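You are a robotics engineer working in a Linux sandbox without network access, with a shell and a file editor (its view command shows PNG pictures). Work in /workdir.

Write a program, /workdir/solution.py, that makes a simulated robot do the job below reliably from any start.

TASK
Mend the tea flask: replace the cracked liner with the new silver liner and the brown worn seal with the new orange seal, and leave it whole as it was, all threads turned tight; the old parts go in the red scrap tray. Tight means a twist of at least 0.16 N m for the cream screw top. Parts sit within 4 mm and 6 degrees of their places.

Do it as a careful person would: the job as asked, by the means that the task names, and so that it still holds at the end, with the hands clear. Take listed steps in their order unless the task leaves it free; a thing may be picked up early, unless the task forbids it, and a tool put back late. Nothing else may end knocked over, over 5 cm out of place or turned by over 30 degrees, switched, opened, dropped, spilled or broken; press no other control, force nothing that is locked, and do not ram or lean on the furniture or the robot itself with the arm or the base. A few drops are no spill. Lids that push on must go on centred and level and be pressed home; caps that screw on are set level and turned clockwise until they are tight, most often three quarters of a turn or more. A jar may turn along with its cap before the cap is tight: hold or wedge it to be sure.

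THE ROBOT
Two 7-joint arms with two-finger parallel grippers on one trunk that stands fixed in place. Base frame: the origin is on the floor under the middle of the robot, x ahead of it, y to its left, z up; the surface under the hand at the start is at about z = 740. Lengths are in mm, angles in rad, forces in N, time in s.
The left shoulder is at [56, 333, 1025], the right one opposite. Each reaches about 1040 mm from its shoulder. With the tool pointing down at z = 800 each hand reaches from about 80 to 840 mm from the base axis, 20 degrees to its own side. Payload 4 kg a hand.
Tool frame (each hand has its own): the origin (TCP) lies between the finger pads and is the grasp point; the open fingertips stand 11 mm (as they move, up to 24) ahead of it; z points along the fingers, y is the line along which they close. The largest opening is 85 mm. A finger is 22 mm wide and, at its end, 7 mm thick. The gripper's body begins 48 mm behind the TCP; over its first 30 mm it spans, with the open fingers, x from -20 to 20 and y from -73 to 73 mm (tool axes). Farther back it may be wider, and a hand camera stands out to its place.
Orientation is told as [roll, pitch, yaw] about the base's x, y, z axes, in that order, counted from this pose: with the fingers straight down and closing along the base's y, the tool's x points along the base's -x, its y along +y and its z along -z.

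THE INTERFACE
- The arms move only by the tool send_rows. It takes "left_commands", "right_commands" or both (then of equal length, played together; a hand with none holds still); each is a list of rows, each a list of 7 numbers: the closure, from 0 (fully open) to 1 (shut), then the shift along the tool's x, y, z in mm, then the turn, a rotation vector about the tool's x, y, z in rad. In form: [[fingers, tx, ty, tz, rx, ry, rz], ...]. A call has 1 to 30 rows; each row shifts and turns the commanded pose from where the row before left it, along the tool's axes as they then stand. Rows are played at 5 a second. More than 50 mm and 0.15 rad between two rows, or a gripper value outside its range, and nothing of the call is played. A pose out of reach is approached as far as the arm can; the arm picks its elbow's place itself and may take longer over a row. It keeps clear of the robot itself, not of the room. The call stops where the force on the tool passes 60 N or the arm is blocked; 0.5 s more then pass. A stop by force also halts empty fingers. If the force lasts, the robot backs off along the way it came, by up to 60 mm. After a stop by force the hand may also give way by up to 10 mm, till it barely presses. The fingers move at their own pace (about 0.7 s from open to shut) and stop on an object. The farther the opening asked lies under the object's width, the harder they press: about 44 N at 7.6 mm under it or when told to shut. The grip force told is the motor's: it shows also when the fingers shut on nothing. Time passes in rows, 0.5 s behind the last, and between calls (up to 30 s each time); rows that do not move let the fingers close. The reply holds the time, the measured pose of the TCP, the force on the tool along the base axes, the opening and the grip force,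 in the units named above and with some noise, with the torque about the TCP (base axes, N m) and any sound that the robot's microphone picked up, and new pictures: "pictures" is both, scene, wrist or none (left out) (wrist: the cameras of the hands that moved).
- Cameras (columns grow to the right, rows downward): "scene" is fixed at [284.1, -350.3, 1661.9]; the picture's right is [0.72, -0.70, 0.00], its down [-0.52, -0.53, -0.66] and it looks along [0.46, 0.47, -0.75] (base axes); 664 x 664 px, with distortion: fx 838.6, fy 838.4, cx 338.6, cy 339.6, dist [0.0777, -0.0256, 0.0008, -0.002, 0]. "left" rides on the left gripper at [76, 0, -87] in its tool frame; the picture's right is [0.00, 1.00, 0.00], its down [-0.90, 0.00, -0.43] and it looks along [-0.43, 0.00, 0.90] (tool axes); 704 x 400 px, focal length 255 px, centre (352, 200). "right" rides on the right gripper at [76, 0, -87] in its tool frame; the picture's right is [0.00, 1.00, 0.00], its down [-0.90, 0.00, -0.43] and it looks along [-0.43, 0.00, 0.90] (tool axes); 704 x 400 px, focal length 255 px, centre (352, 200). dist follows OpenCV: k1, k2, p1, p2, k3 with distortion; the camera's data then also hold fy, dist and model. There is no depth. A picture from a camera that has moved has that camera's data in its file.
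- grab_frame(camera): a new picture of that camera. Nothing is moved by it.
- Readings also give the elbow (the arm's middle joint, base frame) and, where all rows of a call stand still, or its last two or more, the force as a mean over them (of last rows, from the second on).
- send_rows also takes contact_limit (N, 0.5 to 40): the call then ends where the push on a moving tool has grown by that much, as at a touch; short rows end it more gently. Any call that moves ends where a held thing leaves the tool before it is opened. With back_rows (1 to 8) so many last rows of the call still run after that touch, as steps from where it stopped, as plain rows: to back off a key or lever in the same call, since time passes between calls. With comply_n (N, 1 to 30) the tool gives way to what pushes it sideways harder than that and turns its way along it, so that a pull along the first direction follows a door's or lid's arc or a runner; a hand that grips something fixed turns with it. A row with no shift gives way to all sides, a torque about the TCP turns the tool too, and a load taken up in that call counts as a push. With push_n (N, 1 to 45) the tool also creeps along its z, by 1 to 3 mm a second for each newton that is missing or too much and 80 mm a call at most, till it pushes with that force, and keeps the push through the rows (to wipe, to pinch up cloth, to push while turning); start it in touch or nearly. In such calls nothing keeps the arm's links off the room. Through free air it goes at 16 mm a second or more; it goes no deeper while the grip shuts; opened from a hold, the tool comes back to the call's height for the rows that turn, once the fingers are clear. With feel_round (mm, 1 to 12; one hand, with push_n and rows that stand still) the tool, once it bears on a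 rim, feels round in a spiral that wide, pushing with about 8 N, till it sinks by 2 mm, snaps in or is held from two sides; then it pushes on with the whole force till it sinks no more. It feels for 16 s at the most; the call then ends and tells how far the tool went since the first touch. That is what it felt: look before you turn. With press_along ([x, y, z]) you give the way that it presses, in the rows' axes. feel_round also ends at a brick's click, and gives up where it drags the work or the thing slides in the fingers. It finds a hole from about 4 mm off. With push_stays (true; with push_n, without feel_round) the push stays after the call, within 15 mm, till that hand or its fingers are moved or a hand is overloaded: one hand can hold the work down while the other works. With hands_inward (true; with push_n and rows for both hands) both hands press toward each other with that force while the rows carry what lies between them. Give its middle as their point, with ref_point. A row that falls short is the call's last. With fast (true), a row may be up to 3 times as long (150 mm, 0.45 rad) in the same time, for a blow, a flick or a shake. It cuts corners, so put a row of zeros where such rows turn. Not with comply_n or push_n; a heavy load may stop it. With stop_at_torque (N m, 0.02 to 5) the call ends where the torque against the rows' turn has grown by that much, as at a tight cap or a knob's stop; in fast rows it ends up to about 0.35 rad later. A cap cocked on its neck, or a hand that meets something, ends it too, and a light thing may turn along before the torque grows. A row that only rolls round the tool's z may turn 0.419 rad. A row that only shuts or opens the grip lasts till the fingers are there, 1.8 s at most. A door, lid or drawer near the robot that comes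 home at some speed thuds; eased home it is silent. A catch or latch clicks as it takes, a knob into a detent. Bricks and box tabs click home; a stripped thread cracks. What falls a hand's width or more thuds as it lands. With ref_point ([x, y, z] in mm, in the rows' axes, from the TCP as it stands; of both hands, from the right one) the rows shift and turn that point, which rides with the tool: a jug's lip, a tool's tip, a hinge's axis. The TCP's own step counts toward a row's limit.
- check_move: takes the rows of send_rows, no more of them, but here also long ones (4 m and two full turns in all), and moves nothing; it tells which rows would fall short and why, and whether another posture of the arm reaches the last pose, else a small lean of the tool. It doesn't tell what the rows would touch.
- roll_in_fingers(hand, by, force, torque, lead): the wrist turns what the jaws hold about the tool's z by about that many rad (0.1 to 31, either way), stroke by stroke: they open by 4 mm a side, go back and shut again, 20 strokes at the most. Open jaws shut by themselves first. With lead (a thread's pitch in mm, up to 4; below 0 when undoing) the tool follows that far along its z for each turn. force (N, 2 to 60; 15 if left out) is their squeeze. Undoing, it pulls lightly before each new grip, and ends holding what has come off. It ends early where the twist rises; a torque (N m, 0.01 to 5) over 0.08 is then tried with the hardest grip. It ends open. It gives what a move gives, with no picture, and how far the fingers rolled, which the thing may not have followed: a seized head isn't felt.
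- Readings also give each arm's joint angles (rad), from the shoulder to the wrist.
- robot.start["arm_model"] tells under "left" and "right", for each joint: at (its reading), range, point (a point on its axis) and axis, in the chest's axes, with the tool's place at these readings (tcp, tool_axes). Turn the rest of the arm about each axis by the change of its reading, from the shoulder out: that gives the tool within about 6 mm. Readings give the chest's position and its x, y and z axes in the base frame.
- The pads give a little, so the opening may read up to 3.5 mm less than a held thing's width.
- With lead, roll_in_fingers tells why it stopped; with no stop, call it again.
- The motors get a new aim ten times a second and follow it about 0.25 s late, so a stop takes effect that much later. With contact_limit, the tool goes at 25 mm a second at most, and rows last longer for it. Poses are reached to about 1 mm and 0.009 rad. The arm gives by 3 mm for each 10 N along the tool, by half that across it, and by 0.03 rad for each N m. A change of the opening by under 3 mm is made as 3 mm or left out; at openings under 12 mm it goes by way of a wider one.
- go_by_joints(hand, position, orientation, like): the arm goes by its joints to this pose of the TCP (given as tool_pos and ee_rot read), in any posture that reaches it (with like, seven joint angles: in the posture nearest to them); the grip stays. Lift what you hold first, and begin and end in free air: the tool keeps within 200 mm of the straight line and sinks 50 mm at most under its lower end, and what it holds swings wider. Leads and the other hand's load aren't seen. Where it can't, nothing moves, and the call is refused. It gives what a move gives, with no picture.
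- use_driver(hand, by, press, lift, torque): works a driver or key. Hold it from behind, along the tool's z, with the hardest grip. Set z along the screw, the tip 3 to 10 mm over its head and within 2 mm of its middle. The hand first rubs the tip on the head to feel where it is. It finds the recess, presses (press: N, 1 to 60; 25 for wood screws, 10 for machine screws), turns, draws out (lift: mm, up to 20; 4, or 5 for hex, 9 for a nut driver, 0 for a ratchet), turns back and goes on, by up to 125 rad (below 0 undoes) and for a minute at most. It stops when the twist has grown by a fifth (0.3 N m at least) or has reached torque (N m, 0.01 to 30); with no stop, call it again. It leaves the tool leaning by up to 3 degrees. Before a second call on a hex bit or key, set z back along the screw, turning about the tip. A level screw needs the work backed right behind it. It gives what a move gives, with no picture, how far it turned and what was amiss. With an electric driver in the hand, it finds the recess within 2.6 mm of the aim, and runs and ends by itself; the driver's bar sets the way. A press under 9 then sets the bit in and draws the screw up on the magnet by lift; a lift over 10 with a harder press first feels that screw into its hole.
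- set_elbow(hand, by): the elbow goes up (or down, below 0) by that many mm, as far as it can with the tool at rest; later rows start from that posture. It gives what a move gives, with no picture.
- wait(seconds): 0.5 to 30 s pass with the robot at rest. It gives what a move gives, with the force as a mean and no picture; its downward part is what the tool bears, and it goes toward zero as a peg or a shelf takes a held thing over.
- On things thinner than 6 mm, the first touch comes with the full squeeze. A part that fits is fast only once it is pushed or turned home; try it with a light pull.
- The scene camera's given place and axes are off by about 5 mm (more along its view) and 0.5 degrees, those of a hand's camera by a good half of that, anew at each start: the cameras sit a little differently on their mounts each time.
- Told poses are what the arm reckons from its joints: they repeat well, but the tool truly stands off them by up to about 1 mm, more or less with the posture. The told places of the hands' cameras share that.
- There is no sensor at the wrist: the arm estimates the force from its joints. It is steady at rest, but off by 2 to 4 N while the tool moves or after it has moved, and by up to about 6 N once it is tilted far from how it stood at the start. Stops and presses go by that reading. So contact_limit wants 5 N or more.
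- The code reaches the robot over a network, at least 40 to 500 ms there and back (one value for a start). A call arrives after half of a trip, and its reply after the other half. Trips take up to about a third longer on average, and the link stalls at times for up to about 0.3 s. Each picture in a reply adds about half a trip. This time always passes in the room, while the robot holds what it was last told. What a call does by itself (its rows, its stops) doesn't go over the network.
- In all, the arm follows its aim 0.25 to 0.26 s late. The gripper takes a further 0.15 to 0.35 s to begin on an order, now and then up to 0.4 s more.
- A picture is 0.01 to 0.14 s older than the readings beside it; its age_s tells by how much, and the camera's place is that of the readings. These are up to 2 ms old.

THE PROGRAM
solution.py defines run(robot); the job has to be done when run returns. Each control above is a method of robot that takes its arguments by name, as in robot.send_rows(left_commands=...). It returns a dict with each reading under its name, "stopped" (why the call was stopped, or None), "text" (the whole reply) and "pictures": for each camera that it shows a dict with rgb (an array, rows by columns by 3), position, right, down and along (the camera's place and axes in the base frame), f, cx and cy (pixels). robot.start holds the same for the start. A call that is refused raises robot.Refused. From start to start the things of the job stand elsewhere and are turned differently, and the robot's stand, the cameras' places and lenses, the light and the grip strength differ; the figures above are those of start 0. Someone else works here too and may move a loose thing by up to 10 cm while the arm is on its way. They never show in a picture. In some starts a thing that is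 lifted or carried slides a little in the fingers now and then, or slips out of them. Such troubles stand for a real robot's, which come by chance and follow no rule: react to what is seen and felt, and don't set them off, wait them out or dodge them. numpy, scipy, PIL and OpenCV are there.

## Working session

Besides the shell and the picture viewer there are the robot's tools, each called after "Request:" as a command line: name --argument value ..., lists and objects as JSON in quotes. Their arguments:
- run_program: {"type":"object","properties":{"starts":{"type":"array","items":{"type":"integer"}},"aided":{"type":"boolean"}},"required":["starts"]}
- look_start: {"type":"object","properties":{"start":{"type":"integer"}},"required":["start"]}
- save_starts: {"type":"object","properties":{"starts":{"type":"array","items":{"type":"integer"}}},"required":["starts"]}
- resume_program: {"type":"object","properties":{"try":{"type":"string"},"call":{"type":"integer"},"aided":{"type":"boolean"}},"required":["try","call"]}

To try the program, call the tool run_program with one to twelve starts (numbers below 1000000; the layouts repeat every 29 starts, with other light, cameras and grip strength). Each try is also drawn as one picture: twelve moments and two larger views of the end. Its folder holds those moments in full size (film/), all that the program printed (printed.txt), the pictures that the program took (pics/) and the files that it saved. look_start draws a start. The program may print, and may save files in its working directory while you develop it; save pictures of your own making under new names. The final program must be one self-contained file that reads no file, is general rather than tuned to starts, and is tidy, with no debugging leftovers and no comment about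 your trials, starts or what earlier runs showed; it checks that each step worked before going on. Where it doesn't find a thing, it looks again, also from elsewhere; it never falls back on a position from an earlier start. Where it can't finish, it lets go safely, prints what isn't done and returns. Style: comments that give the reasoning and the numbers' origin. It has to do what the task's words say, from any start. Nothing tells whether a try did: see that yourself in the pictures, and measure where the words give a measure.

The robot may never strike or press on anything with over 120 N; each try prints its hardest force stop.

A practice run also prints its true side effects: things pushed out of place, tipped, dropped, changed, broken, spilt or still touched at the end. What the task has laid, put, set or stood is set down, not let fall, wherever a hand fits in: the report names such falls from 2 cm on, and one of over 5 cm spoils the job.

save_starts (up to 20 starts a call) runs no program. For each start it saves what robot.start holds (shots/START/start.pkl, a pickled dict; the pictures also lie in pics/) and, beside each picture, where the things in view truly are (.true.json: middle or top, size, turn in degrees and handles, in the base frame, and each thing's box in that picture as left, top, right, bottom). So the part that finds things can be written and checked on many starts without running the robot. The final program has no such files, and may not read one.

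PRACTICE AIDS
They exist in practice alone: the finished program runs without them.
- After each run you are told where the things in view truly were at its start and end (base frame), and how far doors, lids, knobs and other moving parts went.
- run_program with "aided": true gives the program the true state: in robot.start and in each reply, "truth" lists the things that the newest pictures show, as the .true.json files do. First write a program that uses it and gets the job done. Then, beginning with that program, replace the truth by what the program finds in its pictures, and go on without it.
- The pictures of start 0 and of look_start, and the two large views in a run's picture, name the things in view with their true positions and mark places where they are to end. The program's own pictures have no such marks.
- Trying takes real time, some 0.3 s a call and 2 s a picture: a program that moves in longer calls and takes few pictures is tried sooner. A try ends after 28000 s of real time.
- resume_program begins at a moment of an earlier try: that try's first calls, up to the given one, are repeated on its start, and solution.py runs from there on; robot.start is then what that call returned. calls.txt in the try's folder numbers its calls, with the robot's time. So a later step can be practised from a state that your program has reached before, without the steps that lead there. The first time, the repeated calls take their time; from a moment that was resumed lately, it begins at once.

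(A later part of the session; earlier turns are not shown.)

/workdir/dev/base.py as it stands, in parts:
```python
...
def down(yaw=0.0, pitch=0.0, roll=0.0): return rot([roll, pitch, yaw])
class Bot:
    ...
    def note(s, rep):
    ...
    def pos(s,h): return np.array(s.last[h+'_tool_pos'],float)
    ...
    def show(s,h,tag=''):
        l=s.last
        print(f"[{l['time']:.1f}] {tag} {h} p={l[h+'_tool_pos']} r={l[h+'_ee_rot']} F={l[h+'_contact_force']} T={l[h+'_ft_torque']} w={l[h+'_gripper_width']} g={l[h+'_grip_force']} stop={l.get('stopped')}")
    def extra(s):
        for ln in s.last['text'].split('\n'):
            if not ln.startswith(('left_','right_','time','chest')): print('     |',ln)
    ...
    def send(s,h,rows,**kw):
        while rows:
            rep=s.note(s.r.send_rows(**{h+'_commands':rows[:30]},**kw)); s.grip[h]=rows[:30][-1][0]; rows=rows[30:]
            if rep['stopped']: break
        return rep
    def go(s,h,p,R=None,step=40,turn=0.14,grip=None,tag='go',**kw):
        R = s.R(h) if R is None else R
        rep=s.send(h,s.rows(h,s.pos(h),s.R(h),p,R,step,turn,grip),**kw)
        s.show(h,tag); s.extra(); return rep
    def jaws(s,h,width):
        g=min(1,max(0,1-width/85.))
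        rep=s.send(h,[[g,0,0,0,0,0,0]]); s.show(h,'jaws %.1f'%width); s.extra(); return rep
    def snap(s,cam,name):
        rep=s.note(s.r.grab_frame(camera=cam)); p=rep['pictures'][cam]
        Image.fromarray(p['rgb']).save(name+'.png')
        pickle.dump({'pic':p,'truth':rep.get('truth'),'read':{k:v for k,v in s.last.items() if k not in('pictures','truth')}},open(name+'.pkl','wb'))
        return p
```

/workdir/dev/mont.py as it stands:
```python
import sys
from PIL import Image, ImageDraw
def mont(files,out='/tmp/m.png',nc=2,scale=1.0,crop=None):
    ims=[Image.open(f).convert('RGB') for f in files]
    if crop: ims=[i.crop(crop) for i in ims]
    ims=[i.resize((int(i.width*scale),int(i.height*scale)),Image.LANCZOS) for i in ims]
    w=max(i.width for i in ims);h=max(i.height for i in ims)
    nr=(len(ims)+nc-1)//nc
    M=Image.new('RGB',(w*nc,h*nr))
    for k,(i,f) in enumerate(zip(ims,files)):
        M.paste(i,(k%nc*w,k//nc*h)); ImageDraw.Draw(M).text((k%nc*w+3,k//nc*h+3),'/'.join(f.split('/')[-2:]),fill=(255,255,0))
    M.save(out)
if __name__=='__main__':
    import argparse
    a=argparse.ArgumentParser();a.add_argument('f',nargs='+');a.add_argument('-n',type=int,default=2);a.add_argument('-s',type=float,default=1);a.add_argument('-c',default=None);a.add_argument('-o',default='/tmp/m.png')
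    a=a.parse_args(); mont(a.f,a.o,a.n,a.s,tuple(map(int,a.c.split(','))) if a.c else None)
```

View /tmp/m.png

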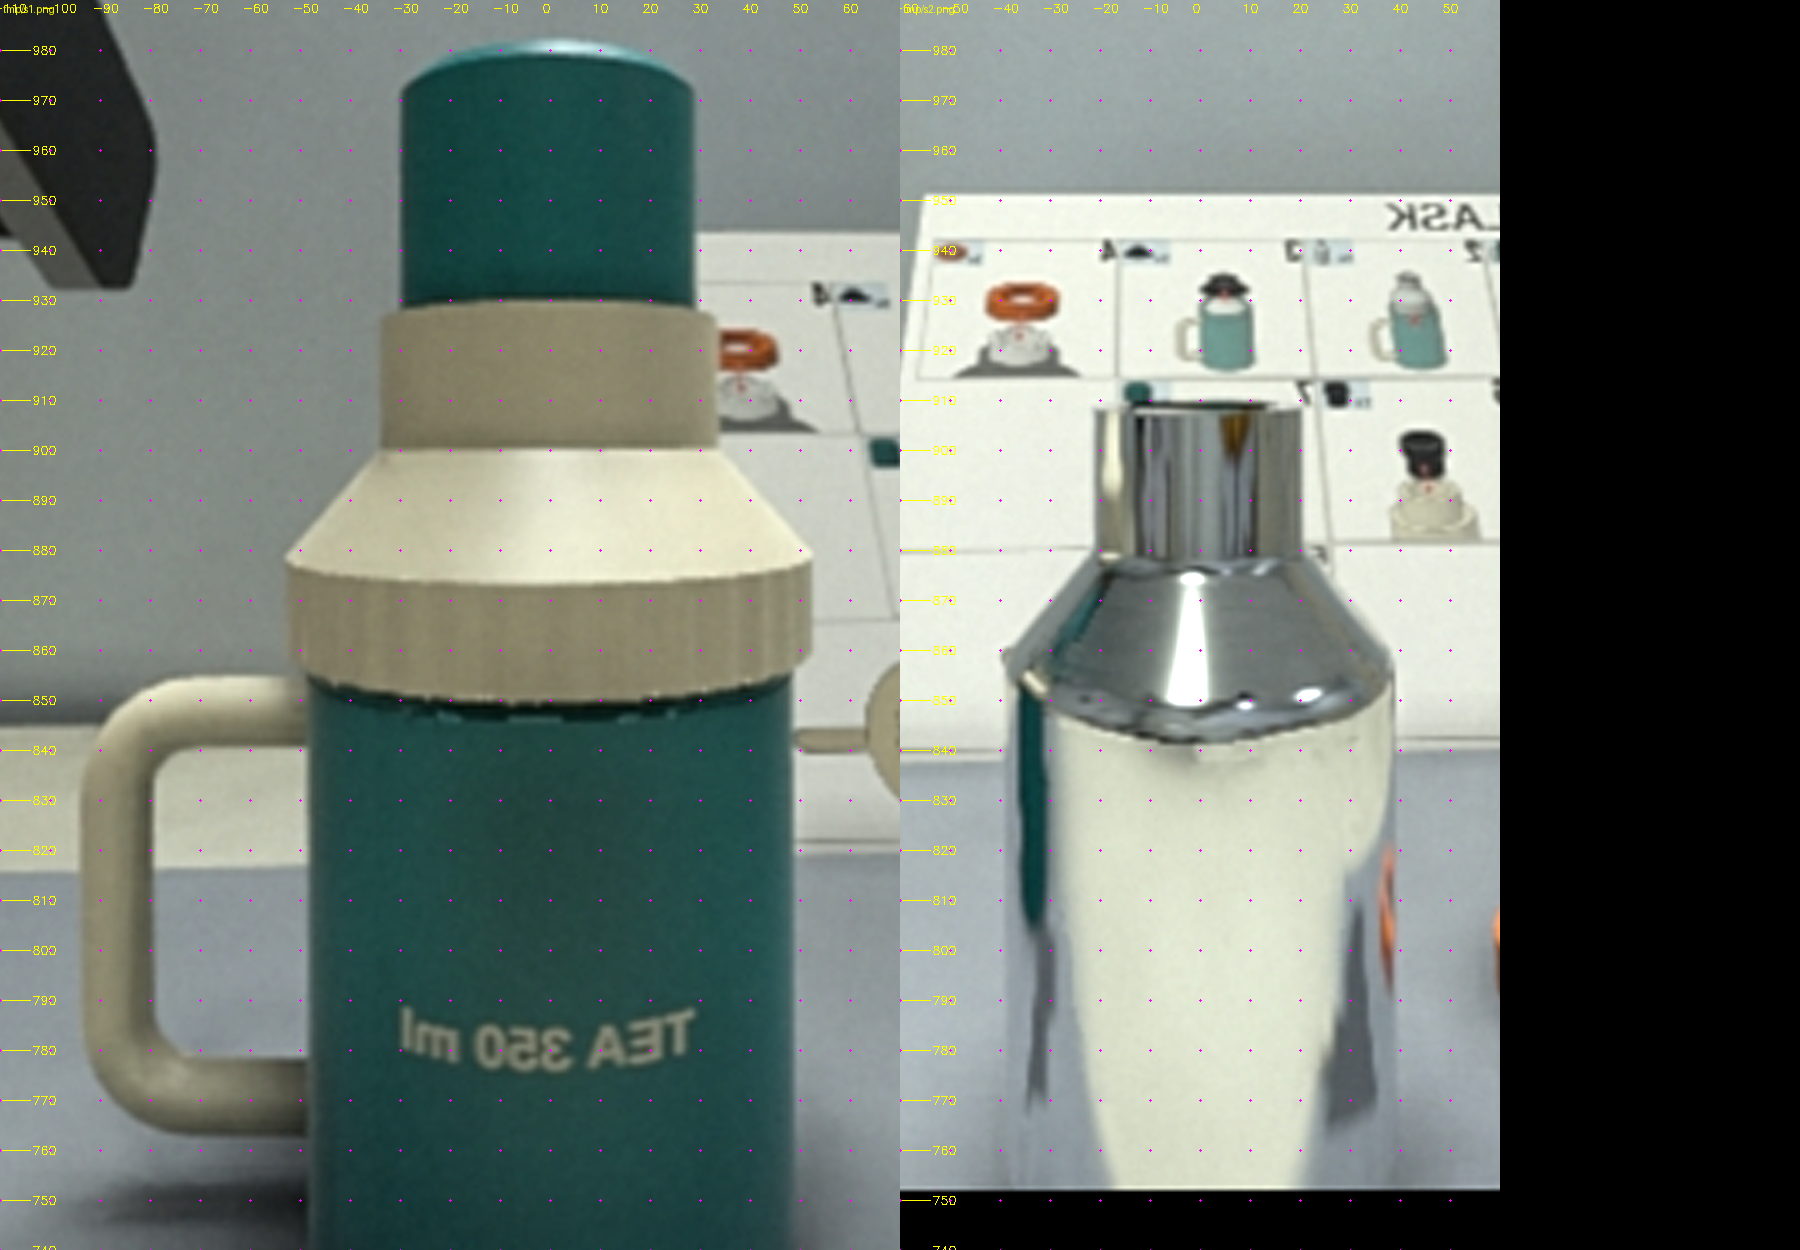

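```bash
cd /workdir; cat > dev/kin.py <<'EOF'
import numpy as np, pickle
from scipy.spatial.transform import Rotation as Rot
from base import *
class Arm:
    def __init__(s,start,h):
        m=start['arm_model'][h]; s.at=np.array(m['at']); s.rng=np.array(m['range'])
        s.pt=np.array(m['point'])+np.array(start['chest position']); s.ax=np.array(m['axis']); s.ax/=np.linalg.norm(s.ax,axis=1)[:,None]
        s.tcp=np.array(m['tcp'])+np.array(start['chest position']); s.R0=Rot.from_matrix(np.array(m['tool_axes']).T).as_matrix()
    def fk(s,q):
        R=np.eye(3);t=np.zeros(3);P=[];A=[]
        Rs=Rot.from_rotvec(s.ax*(q-s.at)[:,None]).as_matrix()
        for i in range(7):
            P.append(R@s.pt[i]+t);A.append(R@s.ax[i])
            t=R@(s.pt[i]-Rs[i]@s.pt[i])+t; R=R@Rs[i]
        return R@s.tcp+t,R@s.R0,np.array(P),np.array(A)
    def ik(s,p,R,q,it=60):
        q=q.copy()
        for _ in range(it):
            p0,R0,P,A=s.fk(q)
            e=np.r_[(p-p0)/300,Rot.from_matrix(R@R0.T).as_rotvec()]
            if np.linalg.norm(e)<1e-4: return q,True
            J=np.vstack([np.cross(A,p0-P).T/300,A.T])
            dq=J.T@np.linalg.solve(J@J.T+1e-3*np.eye(6),e)
            q=np.clip(q+dq*min(1,.3/np.abs(dq).max()),s.rng[:,0],s.rng[:,1])
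        return q,False
if __name__=='__main__':
    st=pickle.load(open('/workdir/shots/0/start.pkl','rb'))
    for h in('left','right'):
        a=Arm(st,h);p,R,P,A=a.fk(np.zeros(7));print(h,p,'\n',R,'\n',P,'\n',A)
EOF
cd dev; python3 kin.py; cd ..
cat > solution.py <<'EOF'
import sys, os
sys.path.insert(0,'/workdir/dev')
from base import *
def run(robot):
    b=Bot(robot)
    b.go('right',[375,-250,1100],down(-0.5))
    b.go('left',[420,130,1000],down(0.5))
    z=[0,0,0,0,0,0,0]
    for i in range(3):
        b.send('left',[z]); b.show('left','zero')
    b.note(robot.wait(seconds=1)); b.show('left','wait')
    for d in [(1,0,0),(1,0,0),(1,0,0),(-1,0,0),(-1,0,0),(-1,0,0),(0,0,1),(0,0,1),(0,0,1),(0,0,-1),(0,0,-1),(0,0,-1),(0,0,40),(0,0,0),(0,0,-40),(0,0,0),(0,40,0),(0,0,0),(0,-40,0),(0,0,0)]:
        b.send('left',[[0,*d,0,0,0]]); b.show('left',str(d))
    for i in range(4):
        b.send('left',[[0,0,0,0,0,0,-0.4]]*3); b.show('left','roll'); b.extra()
    for i in range(4):
        b.send('left',[[0,0,0,0,0,0,0.4]]*3); b.show('left','roll'); b.extra()
    print(robot.check_move(left_commands=[[0,0,0,0,0,0,3.0],[0,-600,0,0,0,0,0]]))
    for w in (70,60,40,20,10,0,85):
        b.jaws('left',w)
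        b.snap('left','j%d'%w)
EOF
```

```text
left [  59.94  328.69 2069.44] 
 [[-1. -0.  0.]
 [ 0. -1. -0.]
 [ 0. -0.  1.]] 
 [[  60.    330.1   896.4 ]
 [  60.03  335.5  1024.8 ]
 [  59.94  341.84 1235.15]
 [  59.94  335.48 1445.56]
 [  59.96  329.12 1653.95]
 [  59.98  328.96 1759.94]
 [  59.98  328.76 1927.34]] 
 [[ 0.  0. -1.]
 [ 0.  1.  0.]
 [-0. -0.  1.]
 [ 0.  1.  0.]
 [-0. -0.  1.]
 [ 0.  1.  0.]
 [ 0. -0.  1.]]
right [  60.   -328.56 2069.47] 
 [[-1.  0. -0.]
 [-0. -1. -0.]
 [-0. -0.  1.]] 
 [[  60.   -329.9   896.4 ]
 [  59.95 -335.28 1024.8 ]
 [  60.   -341.66 1235.21]
 [  59.98 -335.25 1445.62]
 [  59.98 -328.88 1654.02]
 [  59.97 -328.72 1759.97]
 [  59.99 -328.54 1927.47]] 
 [[ 0.  0.  1.]
 [-0.  1.  0.]
 [ 0.  0. -1.]
 [-0.  1. -0.]
 [ 0. -0. -1.]
 [-0.  1.  0.]
 [ 0.  0. -1.]]
```

Request:
run_program --starts '[0]' --aided true

```text
start 0: the program ran to its end; ended at 50 s after 49 calls; force stops 0; side effects: none; picture: runs/005_start0/film.png
truly, at the start (base frame, mm): teal tea flask middle [668.0, 236.0, 811.0], turned -89.0 degrees; new silver liner middle [636.0, 442.0, 829.0], turned 170.0 degrees; new orange seal middle [703.0, 546.0, 756.0], turned -133.0 degrees; teal flask cup middle [668.0, 260.0, 947.0], turned -89.0 degrees; cream screw top middle [668.0, 260.0, 903.0], turned -89.0 degrees; scrap top [699.0, -73.0, 753.0], turned -92.0 degrees
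truly, at the end (base frame, mm): teal tea flask middle [668.0, 236.0, 811.0], turned -89.0 degrees; new silver liner middle [636.0, 442.0, 829.0], turned 170.0 degrees; new orange seal middle [703.0, 546.0, 756.0], turned -133.0 degrees; teal flask cup middle [668.0, 260.0, 947.0], turned -89.0 degrees; cream screw top middle [668.0, 260.0, 903.0], turned -89.0 degrees; scrap top [699.0, -73.0, 753.0], turned -92.0 degrees; grey painted board middle [712.0, 231.0, 744.0], turned -92.0 degrees; red scrap tray middle [699.0, -73.0, 764.0], turned -92.0 degrees
42.0, 94.0, 125.0], 'yaw': -89.0, 'tilt': 0, 'foot_top_z': [749.0, 874.0]}, {'name': 'new silver liner', 'centre': [636.0, 442.0, 829.0], 'size': [76.0, 76.0, 160.0], 'yaw': 170.0, 'tilt': 0, 'foot_top_z': [749.0, 909.0]}, {'name': 'new orange seal', 'centre': [703.0, 546.0, 756.0], 'size': [51.0, 51.0, 14.0], 'yaw': -133.0, 'tilt': 0, 'foot_top_z': [749.0, 763.0]}, {'name': 'teal flask cup', 'centre': [668.0, 260.0, 947.0], 'size': [58.0, 58.0, 46.0], 'yaw': -89.0, 'tilt': 0, 'foot_top_z': [924.0, 970.0]}, {'name': 'cream screw top', 'centre': [668.0, 260.0, 903.0], 'size': [101.0, 101.0, 85.0], 'yaw': -89.0, 'tilt': 0, 'foot_top_z': [861.0, 946.0]}, {'name': 'scrap', 'top': [699.0, -73.0, 753.0], 'size': [134.0, 204.0], 'yaw': -92.0}, {'name': 'grey painted board', 'centre': [712.0, 231.0, 744.0], 'size': [800.0, 280.0, 9.0], 'yaw': -92.0, 'tilt': 0, 'foot_top_z': [740.0, 749.0]}, {'name': 'red scrap tray', 'centre': [699.0, -73.0, 764.0], 'size': [140.0, 210.0, 30.0], 'yaw': -92.0, 'tilt': 0, 'foot_top_z': [749.0, 779.0]}], 'pictures': {}}
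[38.6] jaws 70.0 left p=[419.8, 130.3, 1000.1] r=[0.002, 0.0, 0.501] F=[-1.0, -1.2, 1.9] T=[-0.13, -0.18, -0.09] w=70.5 g=0.0 stop=None
     | left joints allow a turn about the tool's z of: [2.094, -5.061]
[40.2] jaws 60.0 left p=[419.8, 130.3, 1000.1] r=[0.0, 0.0, 0.501] F=[-1.1, -1.2, 1.9] T=[-0.12, -0.19, -0.08] w=60.5 g=0.1 stop=None
     | left joints allow a turn about the tool's z of: [2.094, -5.061]
[42.0] jaws 40.0 left p=[419.8, 130.3, 1000.1] r=[0.0, 0.0, 0.501] F=[-1.0, -1.1, 1.9] T=[-0.12, -0.18, -0.08] w=40.4 g=0.1 stop=None
     | left joints allow a turn about the tool's z of: [2.094, -5.061]
[43.7] jaws 20.0 left p=[419.8, 130.3, 1000.1] r=[0.002, 0.0, 0.501] F=[-1.0, -1.2, 1.8] T=[-0.11, -0.18, -0.1] w=20.4 g=0.1 stop=None
     | left joints allow a turn about the tool's z of: [2.094, -5.061]
[45.3] jaws 10.0 left p=[419.8, 130.3, 1000.1] r=[0.002, 0.0, 0.501] F=[-1.0, -1.2, 1.9] T=[-0.11, -0.18, -0.09] w=10.4 g=0.0 stop=None
     | left joints allow a turn about the tool's z of: [2.094, -5.061]
[47.1] jaws 0.0 left p=[419.8, 130.3, 1000.1] r=[0.002, 0.0, 0.501] F=[-1.0, -1.2, 1.9] T=[-0.13, -0.18, -0.1] w=0.0 g=32.0 stop=None
     | left joints allow a turn about the tool's z of: [2.094, -5.061]
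[49.4] jaws 85.0 left p=[419.8, 130.3, 1000.1] r=[0.002, 0.0, 0.501] F=[-1.0, -1.3, 1.9] T=[-0.12, -0.18, -0.1] w=84.8 g=0.0 stop=None
     | left joints allow a turn about the tool's z of: [2.094, -5.061]
```

```bash
cd /workdir; cat $(ls -d runs/* | tail -1)/printed.txt | cut -c1-400
```

```text
[2.1] go right p=[374.8, -250.6, 1099.7] r=[0.0, 0.0, -0.501] F=[1.4, -0.2, -1.0] T=[-0.01, 0.34, 0.09] w=85.2 g=0.0 stop=None
     | right joints allow a turn about the tool's z of: [5.411, -0.524]
[3.9] go left p=[419.7, 130.0, 999.6] r=[0.004, 0.002, 0.502] F=[0.3, -1.5, 1.2] T=[-0.19, -0.27, 0.1] w=85.2 g=0.0 stop=None
     | left joints allow a turn about the tool's z of: [2.094, -5.236]
[4.8] zero left p=[419.5, 130.4, 999.9] r=[-0.002, 0.002, 0.501] F=[0.5, -1.9, 1.6] T=[-0.13, -0.24, 0.07] w=85.2 g=0.0 stop=None
[5.6] zero left p=[419.5, 130.4, 999.9] r=[-0.002, 0.002, 0.501] F=[0.4, -1.8, 1.6] T=[-0.15, -0.25, 0.07] w=85.2 g=0.1 stop=None
[6.5] zero left p=[419.5, 130.4, 999.9] r=[-0.002, 0.002, 0.501] F=[0.5, -1.9, 1.6] T=[-0.14, -0.24, 0.07] w=85.2 g=0.1 stop=None
[8.1] wait left p=[419.5, 130.4, 999.9] r=[-0.002, 0.002, 0.501] F=[0.4, -1.9, 1.6] T=[-0.15, -0.26, 0.08] w=85.2 g=0.2 stop=None
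[8.9] (1, 0, 0) left p=[418.8, 129.6, 999.9] r=[-0.002, 0.002, 0.501] F=[0.1, -1.5, 0.6] T=[-0.24, -0.27, 0.08] w=85.2 g=0.1 stop=None
[9.8] (1, 0, 0) left p=[417.9, 129.0, 1000.0] r=[-0.002, 0.002, 0.501] F=[-0.2, -1.0, 1.6] T=[-0.28, -0.33, 0.1] w=85.2 g=0.0 stop=None
[10.7] (1, 0, 0) left p=[417.1, 129.0, 999.9] r=[-0.002, 0.002, 0.501] F=[-1.1, -0.8, 1.4] T=[-0.33, -0.46, 0.06] w=85.2 g=0.0 stop=None
[11.5] (-1, 0, 0) left p=[418.0, 129.9, 999.8] r=[-0.002, 0.002, 0.501] F=[-1.1, -0.7, 1.1] T=[-0.34, -0.47, 0.08] w=85.2 g=0.0 stop=None
[12.3] (-1, 0, 0) left p=[418.7, 130.5, 999.9] r=[-0.002, 0.002, 0.501] F=[-1.4, -0.2, 0.8] T=[-0.37, -0.48, 0.07] w=85.2 g=0.0 stop=None
[13.2] (-1, 0, 0) left p=[419.6, 130.0, 999.7] r=[-0.002, 0.002, 0.501] F=[-1.3, -0.6, 1.0] T=[-0.37, -0.48, 0.06] w=85.2 g=0.0 stop=None
[14.0] (0, 0, 1) left p=[420.2, 130.5, 998.8] r=[-0.002, 0.002, 0.501] F=[0.0, 0.2, 1.8] T=[-0.48, -0.31, 0.08] w=85.2 g=0.3 stop=None
[14.8] (0, 0, 1) left p=[420.1, 130.7, 997.9] r=[-0.002, 0.002, 0.501] F=[1.1, -0.1, 1.6] T=[-0.44, -0.13, 0.07] w=85.2 g=0.1 stop=None
[15.7] (0, 0, 1) left p=[419.4, 129.9, 996.8] r=[-0.002, 0.002, 0.501] F=[0.6, -1.1, 1.5] T=[-0.32, -0.16, 0.11] w=85.2 g=0.0 stop=None
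[16.5] (0, 0, -1) left p=[419.5, 129.9, 997.7] r=[-0.002, 0.002, 0.501] F=[0.6, -1.8, 1.0] T=[-0.21, -0.15, 0.09] w=85.2 g=0.1 stop=None
[17.4] (0, 0, -1) left p=[419.7, 129.8, 998.6] r=[-0.002, 0.002, 0.501] F=[0.6, -1.1, 1.2] T=[-0.31, -0.15, 0.06] w=85.2 g=0.0 stop=None
[18.2] (0, 0, -1) left p=[419.5, 129.9, 999.9] r=[-0.002, 0.002, 0.501] F=[-0.1, -1.0, 0.4] T=[-0.29, -0.21, 0.08] w=85.2 g=0.1 stop=None
[19.0] (0, 0, 40) left p=[418.8, 129.9, 960.3] r=[0.0, 0.002, 0.499] F=[-0.4, -0.6, 2.8] T=[-0.16, -0.18, -0.01] w=85.2 g=0.1 stop=None
[19.9] (0, 0, 0) left p=[419.1, 130.2, 960.5] r=[-0.002, 0.002, 0.501] F=[-0.1, -0.9, 1.7] T=[-0.11, -0.15, -0.02] w=85.2 g=0.0 stop=None
[20.7] (0, 0, -40) left p=[420.1, 129.9, 1000.8] r=[-0.003, 0.0, 0.501] F=[-0.7, -2.7, -1.0] T=[0.1, -0.34, 0.09] w=85.2 g=0.1 stop=None
[21.6] (0, 0, 0) left p=[419.7, 129.8, 1000.0] r=[-0.002, 0.002, 0.501] F=[-0.6, -2.4, -0.8] T=[0.05, -0.28, 0.1] w=85.2 g=0.0 stop=None
[22.4] (0, 40, 0) left p=[399.8, 165.5, 999.8] r=[-0.003, 0.0, 0.499] F=[-0.4, -2.6, 0.3] T=[0.27, -0.2, 0.02] w=85.2 g=0.0 stop=None
[23.3] (0, 0, 0) left p=[400.2, 165.2, 999.8] r=[-0.002, 0.002, 0.501] F=[-0.5, -1.2, 0.7] T=[0.05, -0.18, 0.05] w=85.2 g=0.1 stop=None
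[24.1] (0, -40, 0) left p=[420.8, 130.3, 1000.7] r=[0.002, 0.002, 0.503] F=[0.6, -0.7, 0.2] T=[-0.26, 0.0, 0.01] w=85.2 g=0.1 stop=None
[24.9] (0, 0, 0) left p=[419.6, 130.2, 999.5] r=[-0.001, 0.002, 0.501] F=[1.0, -1.4, 1.3] T=[-0.17, 0.07, -0.02] w=85.2 g=0.0 stop=None
[26.5] roll left p=[419.7, 130.1, 1000.2] r=[0.002, -0.003, 1.709] F=[-0.2, -0.4, 1.4] T=[-0.07, -0.08, 0.07] w=85.2 g=0.1 stop=None
     | left joints allow a turn about the tool's z of: [3.142, -5.061]
[28.0] roll left p=[419.5, 130.2, 999.9] r=[0.004, 0.0, 2.904] F=[1.3, 0.1, 1.0] T=[-0.27, -0.04, -0.05] w=85.2 g=0.1 stop=None
     | left joints allow a turn about the tool's z of: [3.316, -3.84]
[29.5] roll left p=[419.4, 130.0, 1000.8] r=[0.003, 0.007, -2.176] F=[-0.8, -1.8, 0.2] T=[0.03, -0.21, 0.05] w=85.2 g=0.1 stop=None
     | left joints allow a turn about the tool's z of: [4.363, -2.618]
[31.2] roll left p=[419.7, 130.3, 999.5] r=[0.002, 0.002, -0.983] F=[1.1, -0.7, 0.9] T=[-0.18, -0.08, 0.05] w=85.2 g=0.0 stop=None
     | left joints allow a turn about the tool's z of: [5.585, -1.571]
[32.6] roll left p=[419.6, 130.2, 999.9] r=[-0.005, 0.0, -2.185] F=[-0.5, -0.2, 1.1] T=[-0.22, -0.09, 0.04] w=85.2 g=0.1 stop=None
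     | left joints allow a turn about the tool's z of: [4.538, -2.618]
[34.2] roll left p=[420.1, 130.8, 999.9] r=[0.0, 0.002, 2.892] F=[-0.7, -2.5, 0.4] T=[-0.08, -0.28, 0.23] w=85.2 g=0.1 stop=None
     | left joints allow a turn about the tool's z of: [3.491, -3.84]
[35.8] roll left p=[419.8, 130.6, 1000.7] r=[-0.002, 0.0, 1.698] F=[0.9, -0.5, -0.3] T=[-0.21, -0.12, 0.04] w=85.2 g=0.0 stop=None
     | left joints allow a turn about the tool's z of: [3.142, -4.014]
[37.2] roll left p=[419.6, 130.4, 1000.0] r=[-0.002, 0.002, 0.497] F=[-0.3, -1.9, 1.7] T=[-0.06, -0.11, -0.06] w=85.2 g=0.0 stop=None
     | left joints allow a turn about the tool's z of: [2.094, -5.061]
{'stopped': None, 'text': 'left hand would fall short: row 1, 2 (row 1: joint 6, 7 at its end (1 is at the shoulder); short by 1.0 mm and 0.89 rad; another posture of the arm reaches the last pose)', 'left hand would fall short': 'row 1, 2 (row 1: joint 6, 7 at its end (1 is at the shoulder); short by 1.0 mm and 0.89 rad; another posture of the arm reaches the last pose)', 'truth': [{'name': 'teal
[38.6] jaws 70.0 left p=[419.8, 130.3, 1000.1] r=[0.002, 0.0, 0.501] F=[-1.0, -1.2, 1.9] T=[-0.13, -0.18, -0.09] w=70.5 g=0.0 stop=None
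     | left joints allow a turn about the tool's z of: [2.094, -5.061]
[40.2] jaws 60.0 left p=[419.8, 130.3, 1000.1] r=[0.0, 0.0, 0.501] F=[-1.1, -1.2, 1.9] T=[-0.12, -0.19, -0.08] w=60.5 g=0.1 stop=None
     | left joints allow a turn about the tool's z of: [2.094, -5.061]
[42.0] jaws 40.0 left p=[419.8, 130.3, 1000.1] r=[0.0, 0.0, 0.501] F=[-1.0, -1.1, 1.9] T=[-0.12, -0.18, -0.08] w=40.4 g=0.1 stop=None
     | left joints allow a turn about the tool's z of: [2.094, -5.061]
[43.7] jaws 20.0 left p=[419.8, 130.3, 1000.1] r=[0.002, 0.0, 0.501] F=[-1.0, -1.2, 1.8] T=[-0.11, -0.18, -0.1] w=20.4 g=0.1 stop=None
     | left joints allow a turn about the tool's z of: [2.094, -5.061]
[45.3] jaws 10.0 left p=[419.8, 130.3, 1000.1] r=[0.002, 0.0, 0.501] F=[-1.0, -1.2, 1.9] T=[-0.11, -0.18, -0.09] w=10.4 g=0.0 stop=None
     | left joints allow a turn about the tool's z of: [2.094, -5.061]
[47.1] jaws 0.0 left p=[419.8, 130.3, 1000.1] r=[0.002, 0.0, 0.501] F=[-1.0, -1.2, 1.9] T=[-0.13, -0.18, -0.1] w=0.0 g=32.0 stop=None
     | left joints allow a turn about the tool's z of: [2.094, -5.061]
[49.4] jaws 85.0 left p=[419.8, 130.3, 1000.1] r=[0.002, 0.0, 0.501] F=[-1.0, -1.3, 1.9] T=[-0.12, -0.18, -0.1] w=84.8 g=0.0 stop=None
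     | left joints allow a turn about the tool's z of: [2.094, -5.061]
```

```bash
cd /workdir; cat >> dev/base.py <<'EOF'

def _go(s,h,p,R=None,step=40,turn=0.14,grip=None,tag='go',settle=1,**kw):
    if not hasattr(s,'aim'): s.aim={}
    p0,R0=s.aim.get(h,(s.pos(h),s.R(h)))
    R = R0 if R is None else R
    rows=s.rows(h,p0,R0,p,R,step,turn,grip)
    rows+= [[rows[-1][0],0,0,0,0,0,0]]*settle
    rep=s.send(h,rows,**kw)
    s.aim[h]=(np.array(p,float),R)
    if rep['stopped'] or 'out of reach' in rep['text'] or kw.get('push_n') or kw.get('comply_n'): s.aim.pop(h)
    s.show(h,tag); s.extra(); return rep
Bot.go=_go
def _raw(s,h,rows,tag='raw',**kw):
    rep=s.send(h,[[s.grip[h],*map(float,r)] for r in rows],**kw)
    if hasattr(s,'aim'): s.aim.pop(h,None)
    s.show(h,tag); s.extra(); return rep
Bot.raw=_raw
def _extra(s):
    for ln in s.last['text'].split('\n'):
        if not ln.startswith(('left_','right_','time','chest')) and 'joints allow' not in ln: print('     |',ln)
Bot.extra=_extra
def _wait(s,t=0.6):
    s.note(s.r.wait(seconds=t)); s.show('left','wait'); s.show('right','wait'); s.extra()
Bot.wait=_wait
def side(az,dip):
    "tool z points along azimuth az+pi, dipping by dip; camera above"
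    return down(az,math.pi/2-dip)
EOF
cat > solution.py <<'EOF'
import sys, os
sys.path.insert(0,'/workdir/dev')
from base import *
def run(robot):
    b=Bot(robot)
    F=np.array(b.truth['teal flask cup']['centre']); hy=math.radians(b.truth['teal tea flask']['yaw'])
    b.go('right',[375,-250,1100],down(-0.5))
    b.go('left',[F[0],F[1],1020],down(0.6))
    b.go('left',[F[0],F[1],927],step=20)
    b.wait()
    b.jaws('left',0)
    b.snap('left','grip_neck')
    b.go('left',[F[0],F[1],937],step=5)
    b.wait()
    W=np.array([420,80.])
    b.go('left',[*W,937],down(0.6+(-math.pi/2-hy)),step=25)
    b.wait()
    b.go('left',[*W,912],step=5,contact_limit=8)
    b.wait()
    b.jaws('left',85)
    b.go('left',[*W,1030])
    b.snap('left','placed')
    R=side(-math.pi/2,0.35)
    H=np.array([W[0],W[1]-85,740+85.])
    b.go('right',H-R[:,2]*70+[0,0,100],R)
    b.go('right',H-R[:,2]*70,R)
    b.snap('right','pre_handle')
    b.jaws('right',50)
    b.go('right',H,R,step=20)
    b.snap('right','at_handle')
    b.jaws('right',0)
    b.wait()
    b.snap('right','held')
    b.snap('scene','held_s')
    print(b.truth)
EOF
```

```text
(no output)
```

Request:
run_program --starts '[0]' --aided true

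```text
start 0: the program ran to its end; ended at 36 s after 25 calls; force stops 0; side effects: fl jacket is still touched; picture: runs/006_start0/film.png
truly, at the start (base frame, mm): teal tea flask middle [668.0, 236.0, 811.0], turned -89.0 degrees; new silver liner middle [636.0, 442.0, 829.0], turned 170.0 degrees; new orange seal middle [703.0, 546.0, 756.0], turned -133.0 degrees; teal flask cup middle [668.0, 260.0, 947.0], turned -89.0 degrees; cream screw top middle [668.0, 260.0, 903.0], turned -89.0 degrees; scrap top [699.0, -73.0, 753.0], turned -92.0 degrees
truly, at the end (base frame, mm): teal tea flask middle [419.0, 56.0, 802.0], turned -90.0 degrees; new silver liner middle [636.0, 442.0, 829.0], turned 170.0 degrees; new orange seal middle [703.0, 546.0, 756.0], turned -133.0 degrees; teal flask cup middle [419.0, 80.0, 938.0], turned -89.0 degrees; cream screw top middle [419.0, 81.0, 894.0], turned -90.0 degrees; scrap top [699.0, -73.0, 753.0], turned -92.0 degrees; red scrap tray middle [699.0, -73.0, 764.0], turned -92.0 degrees; grey painted board middle [712.0, 231.0, 744.0], turned -92.0 degrees
 w=85.2 g=0.1 stop=None
[22.7] go left p=[419.9, 80.8, 1029.8] r=[-0.002, -0.002, 0.586] F=[-0.2, -1.6, 0.1] T=[0.1, -0.12, 0.0] w=85.2 g=0.0 stop=None
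[26.4] go right p=[419.8, -69.6, 949.7] r=[-0.01, 1.223, -1.581] F=[-2.9, -0.1, -2.9] T=[0.55, -0.42, -0.14] w=85.2 g=0.0 stop=None
[28.3] go right p=[419.3, -69.8, 849.9] r=[-0.016, 1.224, -1.585] F=[-0.8, -0.2, -1.6] T=[0.31, -0.28, 0.12] w=85.2 g=0.1 stop=None
[30.2] jaws 50.0 right p=[419.2, -69.7, 849.9] r=[-0.016, 1.222, -1.585] F=[-0.8, -0.2, -1.6] T=[0.3, -0.28, 0.12] w=50.4 g=0.1 stop=None
[31.8] go right p=[419.6, -3.4, 826.2] r=[-0.014, 1.224, -1.583] F=[-0.4, -1.2, -4.2] T=[0.57, -0.3, 0.26] w=50.4 g=0.1 stop=None
[33.7] jaws 0.0 right p=[419.1, -3.4, 825.9] r=[-0.012, 1.224, -1.581] F=[-0.8, -1.6, -3.1] T=[0.5, -0.33, 0.36] w=13.7 g=43.1 stop=None
[34.9] wait left p=[420.0, 80.7, 1029.5] r=[0.0, -0.002, 0.586] F=[0.0, -2.0, 0.1] T=[0.12, -0.03, -0.1] w=85.2 g=0.2 stop=None
[34.9] wait right p=[419.1, -3.4, 825.9] r=[-0.012, 1.224, -1.581] F=[-0.6, -1.5, -3.1] T=[0.49, -0.37, 0.33] w=13.7 g=43.8 stop=None
{'teal tea flask': {'name': 'teal tea flask', 'centre': [419.0, 56.0, 802.0], 'size': [142.0, 94.0, 125.0], 'yaw': -90.0, 'tilt': 0, 'foot_top_z': [740.0, 865.0]}, 'new silver liner': {'name': 'new silver liner', 'centre': [636.0, 442.0, 829.0], 'size': [76.0, 76.0, 160.0], 'yaw': 170.0, 'tilt': 0, 'foot_top_z': [749.0, 909.0]}, 'new orange seal': {'name': 'new orange seal', 'centre': [703.0, 546.0, 756.0], 'size': [51.0, 51.0, 14.0], 'yaw': -133.0, 'tilt': 0, 'foot_top_z': [749.0, 763.0]}, 'teal flask cup': {'name': 'teal flask cup', 'centre': [419.0, 80.0, 938.0], 'size': [58.0, 58.0, 46.0], 'yaw': -89.0, 'tilt': 0, 'foot_top_z': [915.0, 961.0]}, 'cream screw top': {'name': 'cream screw top', 'centre': [419.0, 81.0, 894.0], 'size': [101.0, 101.0, 85.0], 'yaw': -90.0, 'tilt': 0, 'foot_top_z': [852.0, 937.0]}, 'scrap': {'name': 'scrap', 'top': [699.0, -73.0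, 753.0], 'size': [134.0, 204.0], 'yaw': -92.0}, 'grey painted board': {'name': 'grey painted board', 'centre': [712.0, 231.0, 744.0], 'size': [800.0, 280.0, 9.0], 'yaw': -92.0, 'tilt': 0, 'foot_top_z': [740.0, 749.0]}, 'flask leaflet': {'name': 'flask leaflet', 'centre': [960.0, 501.0, 873.0], 'size': [420.0, 193.0, 265.0], 'yaw': -92.0, 'tilt': 0, 'foot_top_z': [740.0, 1005.0]}, 'red scrap tray': {'name': 'red scrap tray', 'centre': [699.0, -73.0, 764.0], 'size': [140.0, 210.0, 30.0], 'yaw': -92.0, 'tilt': 0, 'foot_top_z': [749.0, 779.0]}}
```

```bash
cd /workdir; cd $(ls -d runs/* | tail -1); cat printed.txt | cut -c1-200; tail -3 calls.txt; python3 ../../dev/mont.py grip_neck.png placed.png pre_handle.png at_handle.png held.png held_s.png
```

```text
[2.0] go right p=[375.1, -250.1, 1100.2] r=[0.004, 0.003, -0.501] F=[1.0, 0.3, -0.9] T=[0.01, 0.31, 0.03] w=85.2 g=0.0 stop=None
[4.4] go left p=[667.9, 259.8, 1019.5] r=[0.002, 0.0, 0.597] F=[-0.7, -1.7, 1.0] T=[-0.15, -0.31, -0.04] w=85.2 g=0.0 stop=None
[6.2] go left p=[667.8, 260.6, 926.5] r=[0.002, -0.002, 0.595] F=[-1.0, -1.4, 1.8] T=[-0.25, -0.26, 0.07] w=85.2 g=0.1 stop=None
[7.5] wait left p=[667.8, 260.4, 926.7] r=[0.002, -0.002, 0.595] F=[-0.9, -1.4, 1.8] T=[-0.25, -0.23, 0.06] w=85.2 g=0.2 stop=None
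[7.5] wait right p=[375.2, -249.6, 1100.1] r=[0.002, 0.003, -0.499] F=[1.0, -0.5, -0.5] T=[0.01, 0.07, 0.1] w=85.2 g=0.0 stop=None
[9.4] jaws 0.0 left p=[667.5, 260.3, 927.9] r=[0.002, -0.002, 0.602] F=[-1.1, -1.5, 3.9] T=[-0.21, -0.24, 0.06] w=69.2 g=42.0 stop=None
[11.0] go left p=[668.0, 259.7, 937.1] r=[0.002, -0.002, 0.602] F=[-0.2, -0.2, -4.7] T=[-0.38, -0.11, 0.0] w=68.0 g=36.8 stop=None
[12.3] wait left p=[668.0, 259.9, 937.0] r=[0.002, -0.002, 0.602] F=[-0.3, -0.1, -4.6] T=[-0.38, -0.13, 0.0] w=67.6 g=36.1 stop=None
[12.3] wait right p=[375.3, -249.6, 1100.1] r=[0.002, 0.003, -0.499] F=[1.1, -0.5, -0.5] T=[0.02, 0.07, 0.09] w=85.2 g=0.0 stop=None
[15.7] go left p=[418.8, 80.4, 937.4] r=[-0.002, -0.002, 0.586] F=[0.2, -3.4, -3.5] T=[0.34, -0.03, 0.07] w=67.6 g=36.1 stop=None
[17.0] wait left p=[419.2, 80.6, 937.2] r=[-0.002, -0.002, 0.586] F=[0.2, -3.4, -3.6] T=[0.35, -0.01, 0.06] w=67.6 g=34.9 stop=None
[17.0] wait right p=[375.3, -249.7, 1100.1] r=[0.002, 0.003, -0.499] F=[0.1, -0.4, -1.0] T=[0.0, -0.09, 0.05] w=85.2 g=0.0 stop=None
[18.8] go left p=[418.8, 80.5, 919.7] r=[0.0, -0.002, 0.586] F=[0.3, -1.6, -1.8] T=[0.11, 0.11, 0.02] w=67.6 g=35.0 stop=stopped in row 6 (left hand): the force on the tool changed by as much as was a
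     | stopped in row 6 (left hand): the force on the tool changed by as much as was asked; the commanded pose now lies on the row's line, as far along as the tool got
[20.0] wait left p=[418.8, 80.4, 919.8] r=[0.0, -0.002, 0.586] F=[0.3, -1.7, -2.5] T=[0.11, 0.14, 0.01] w=67.2 g=34.8 stop=None
[20.0] wait right p=[375.3, -249.6, 1100.1] r=[0.002, 0.003, -0.499] F=[0.7, 0.2, -1.9] T=[-0.04, 0.05, 0.06] w=85.2 g=0.1 stop=None
[21.3] jaws 85.0 left p=[418.9, 80.4, 919.8] r=[0.0, -0.002, 0.586] F=[0.2, -2.3, -0.1] T=[0.06, 0.02, 0.01] w=85.2 g=0.1 stop=None
[22.7] go left p=[419.9, 80.8, 1029.8] r=[-0.002, -0.002, 0.586] F=[-0.2, -1.6, 0.1] T=[0.1, -0.12, 0.0] w=85.2 g=0.0 stop=None
[26.4] go right p=[419.8, -69.6, 949.7] r=[-0.01, 1.223, -1.581] F=[-2.9, -0.1, -2.9] T=[0.55, -0.42, -0.14] w=85.2 g=0.0 stop=None
[28.3] go right p=[419.3, -69.8, 849.9] r=[-0.016, 1.224, -1.585] F=[-0.8, -0.2, -1.6] T=[0.31, -0.28, 0.12] w=85.2 g=0.1 stop=None
[30.2] jaws 50.0 right p=[419.2, -69.7, 849.9] r=[-0.016, 1.222, -1.585] F=[-0.8, -0.2, -1.6] T=[0.3, -0.28, 0.12] w=50.4 g=0.1 stop=None
[31.8] go right p=[419.6, -3.4, 826.2] r=[-0.014, 1.224, -1.583] F=[-0.4, -1.2, -4.2] T=[0.57, -0.3, 0.26] w=50.4 g=0.1 stop=None
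[33.7] jaws 0.0 right p=[419.1, -3.4, 825.9] r=[-0.012, 1.224, -1.581] F=[-0.8, -1.6, -3.1] T=[0.5, -0.33, 0.36] w=13.7 g=43.1 stop=None
[34.9] wait left p=[420.0, 80.7, 1029.5] r=[0.0, -0.002, 0.586] F=[0.0, -2.0, 0.1] T=[0.12, -0.03, -0.1] w=85.2 g=0.2 stop=None
[34.9] wait right p=[419.1, -3.4, 825.9] r=[-0.012, 1.224, -1.581] F=[-0.6, -1.5, -3.1] T=[0.49, -0.37, 0.33] w=13.7 g=43.8 stop=None
{'teal tea flask': {'name': 'teal tea flask', 'centre': [419.0, 56.0, 802.0], 'size': [142.0, 94.0, 125.0], 'yaw': -90.0, 'tilt': 0, 'foot_top_z': [740.0, 865.0]}, 'new silver liner': {'name': 'new si
23 34.9 s wait
24 35.1 s grab_frame
25 35.4 s grab_frame
```

View /tmp/m.png

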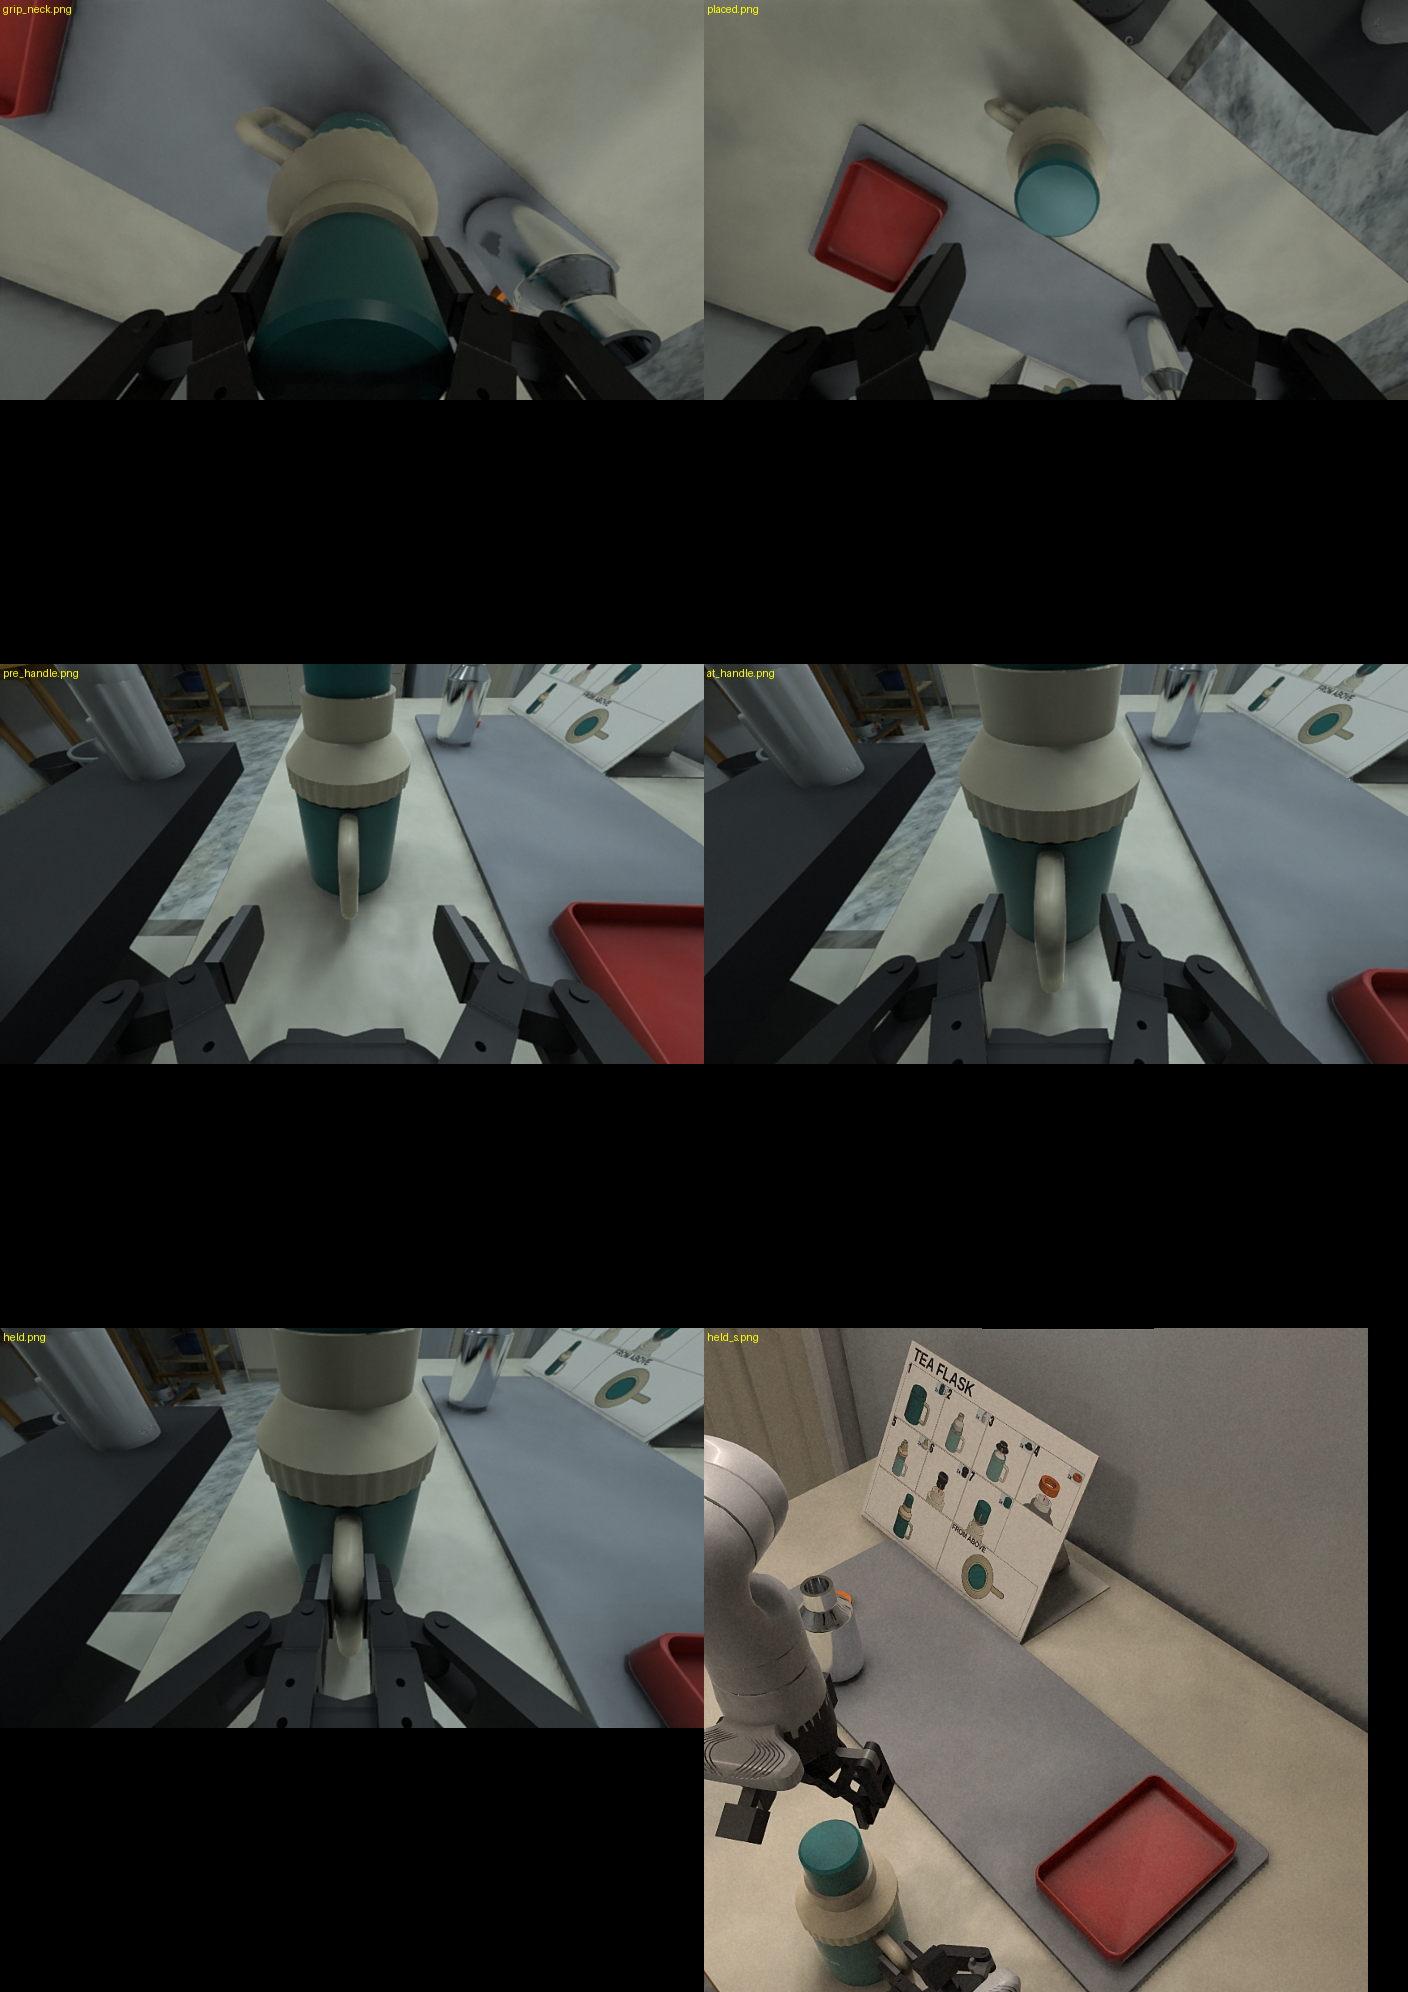

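```bash
cd /workdir; cat > solution.py <<'EOF'
import sys, os
sys.path.insert(0,'/workdir/dev')
from base import *
def run(robot):
    b=Bot(robot)
    W=np.array([419.5,80.5])
    b.go('left',[*W,1000],down(0.0))
    b.go('left',[*W,952],step=20)
    b.jaws('left',0)
    b.wait()
    b.snap('right','c0')
    for i in range(3):
        b.raw('left',[[0,0,-1.5,0,0,0],[0]*6,[0]*6],'pull'); b.show('right')
    b.snap('right','c1')
    b.raw('left',[[0,0,4.5,0,0,0],[0]*6,[0]*6],'back'); b.show('right')
    for i in range(12):
        b.raw('left',[[0,0,0,0,0,-0.15]]*2,'turn'); b.show('right')
    b.snap('right','c2')
    b.snap('left','c3')
    print(b.truth['teal flask cup'],b.truth['cream screw top'],b.truth['teal tea flask'])
EOF
```

```text
(no output)
```

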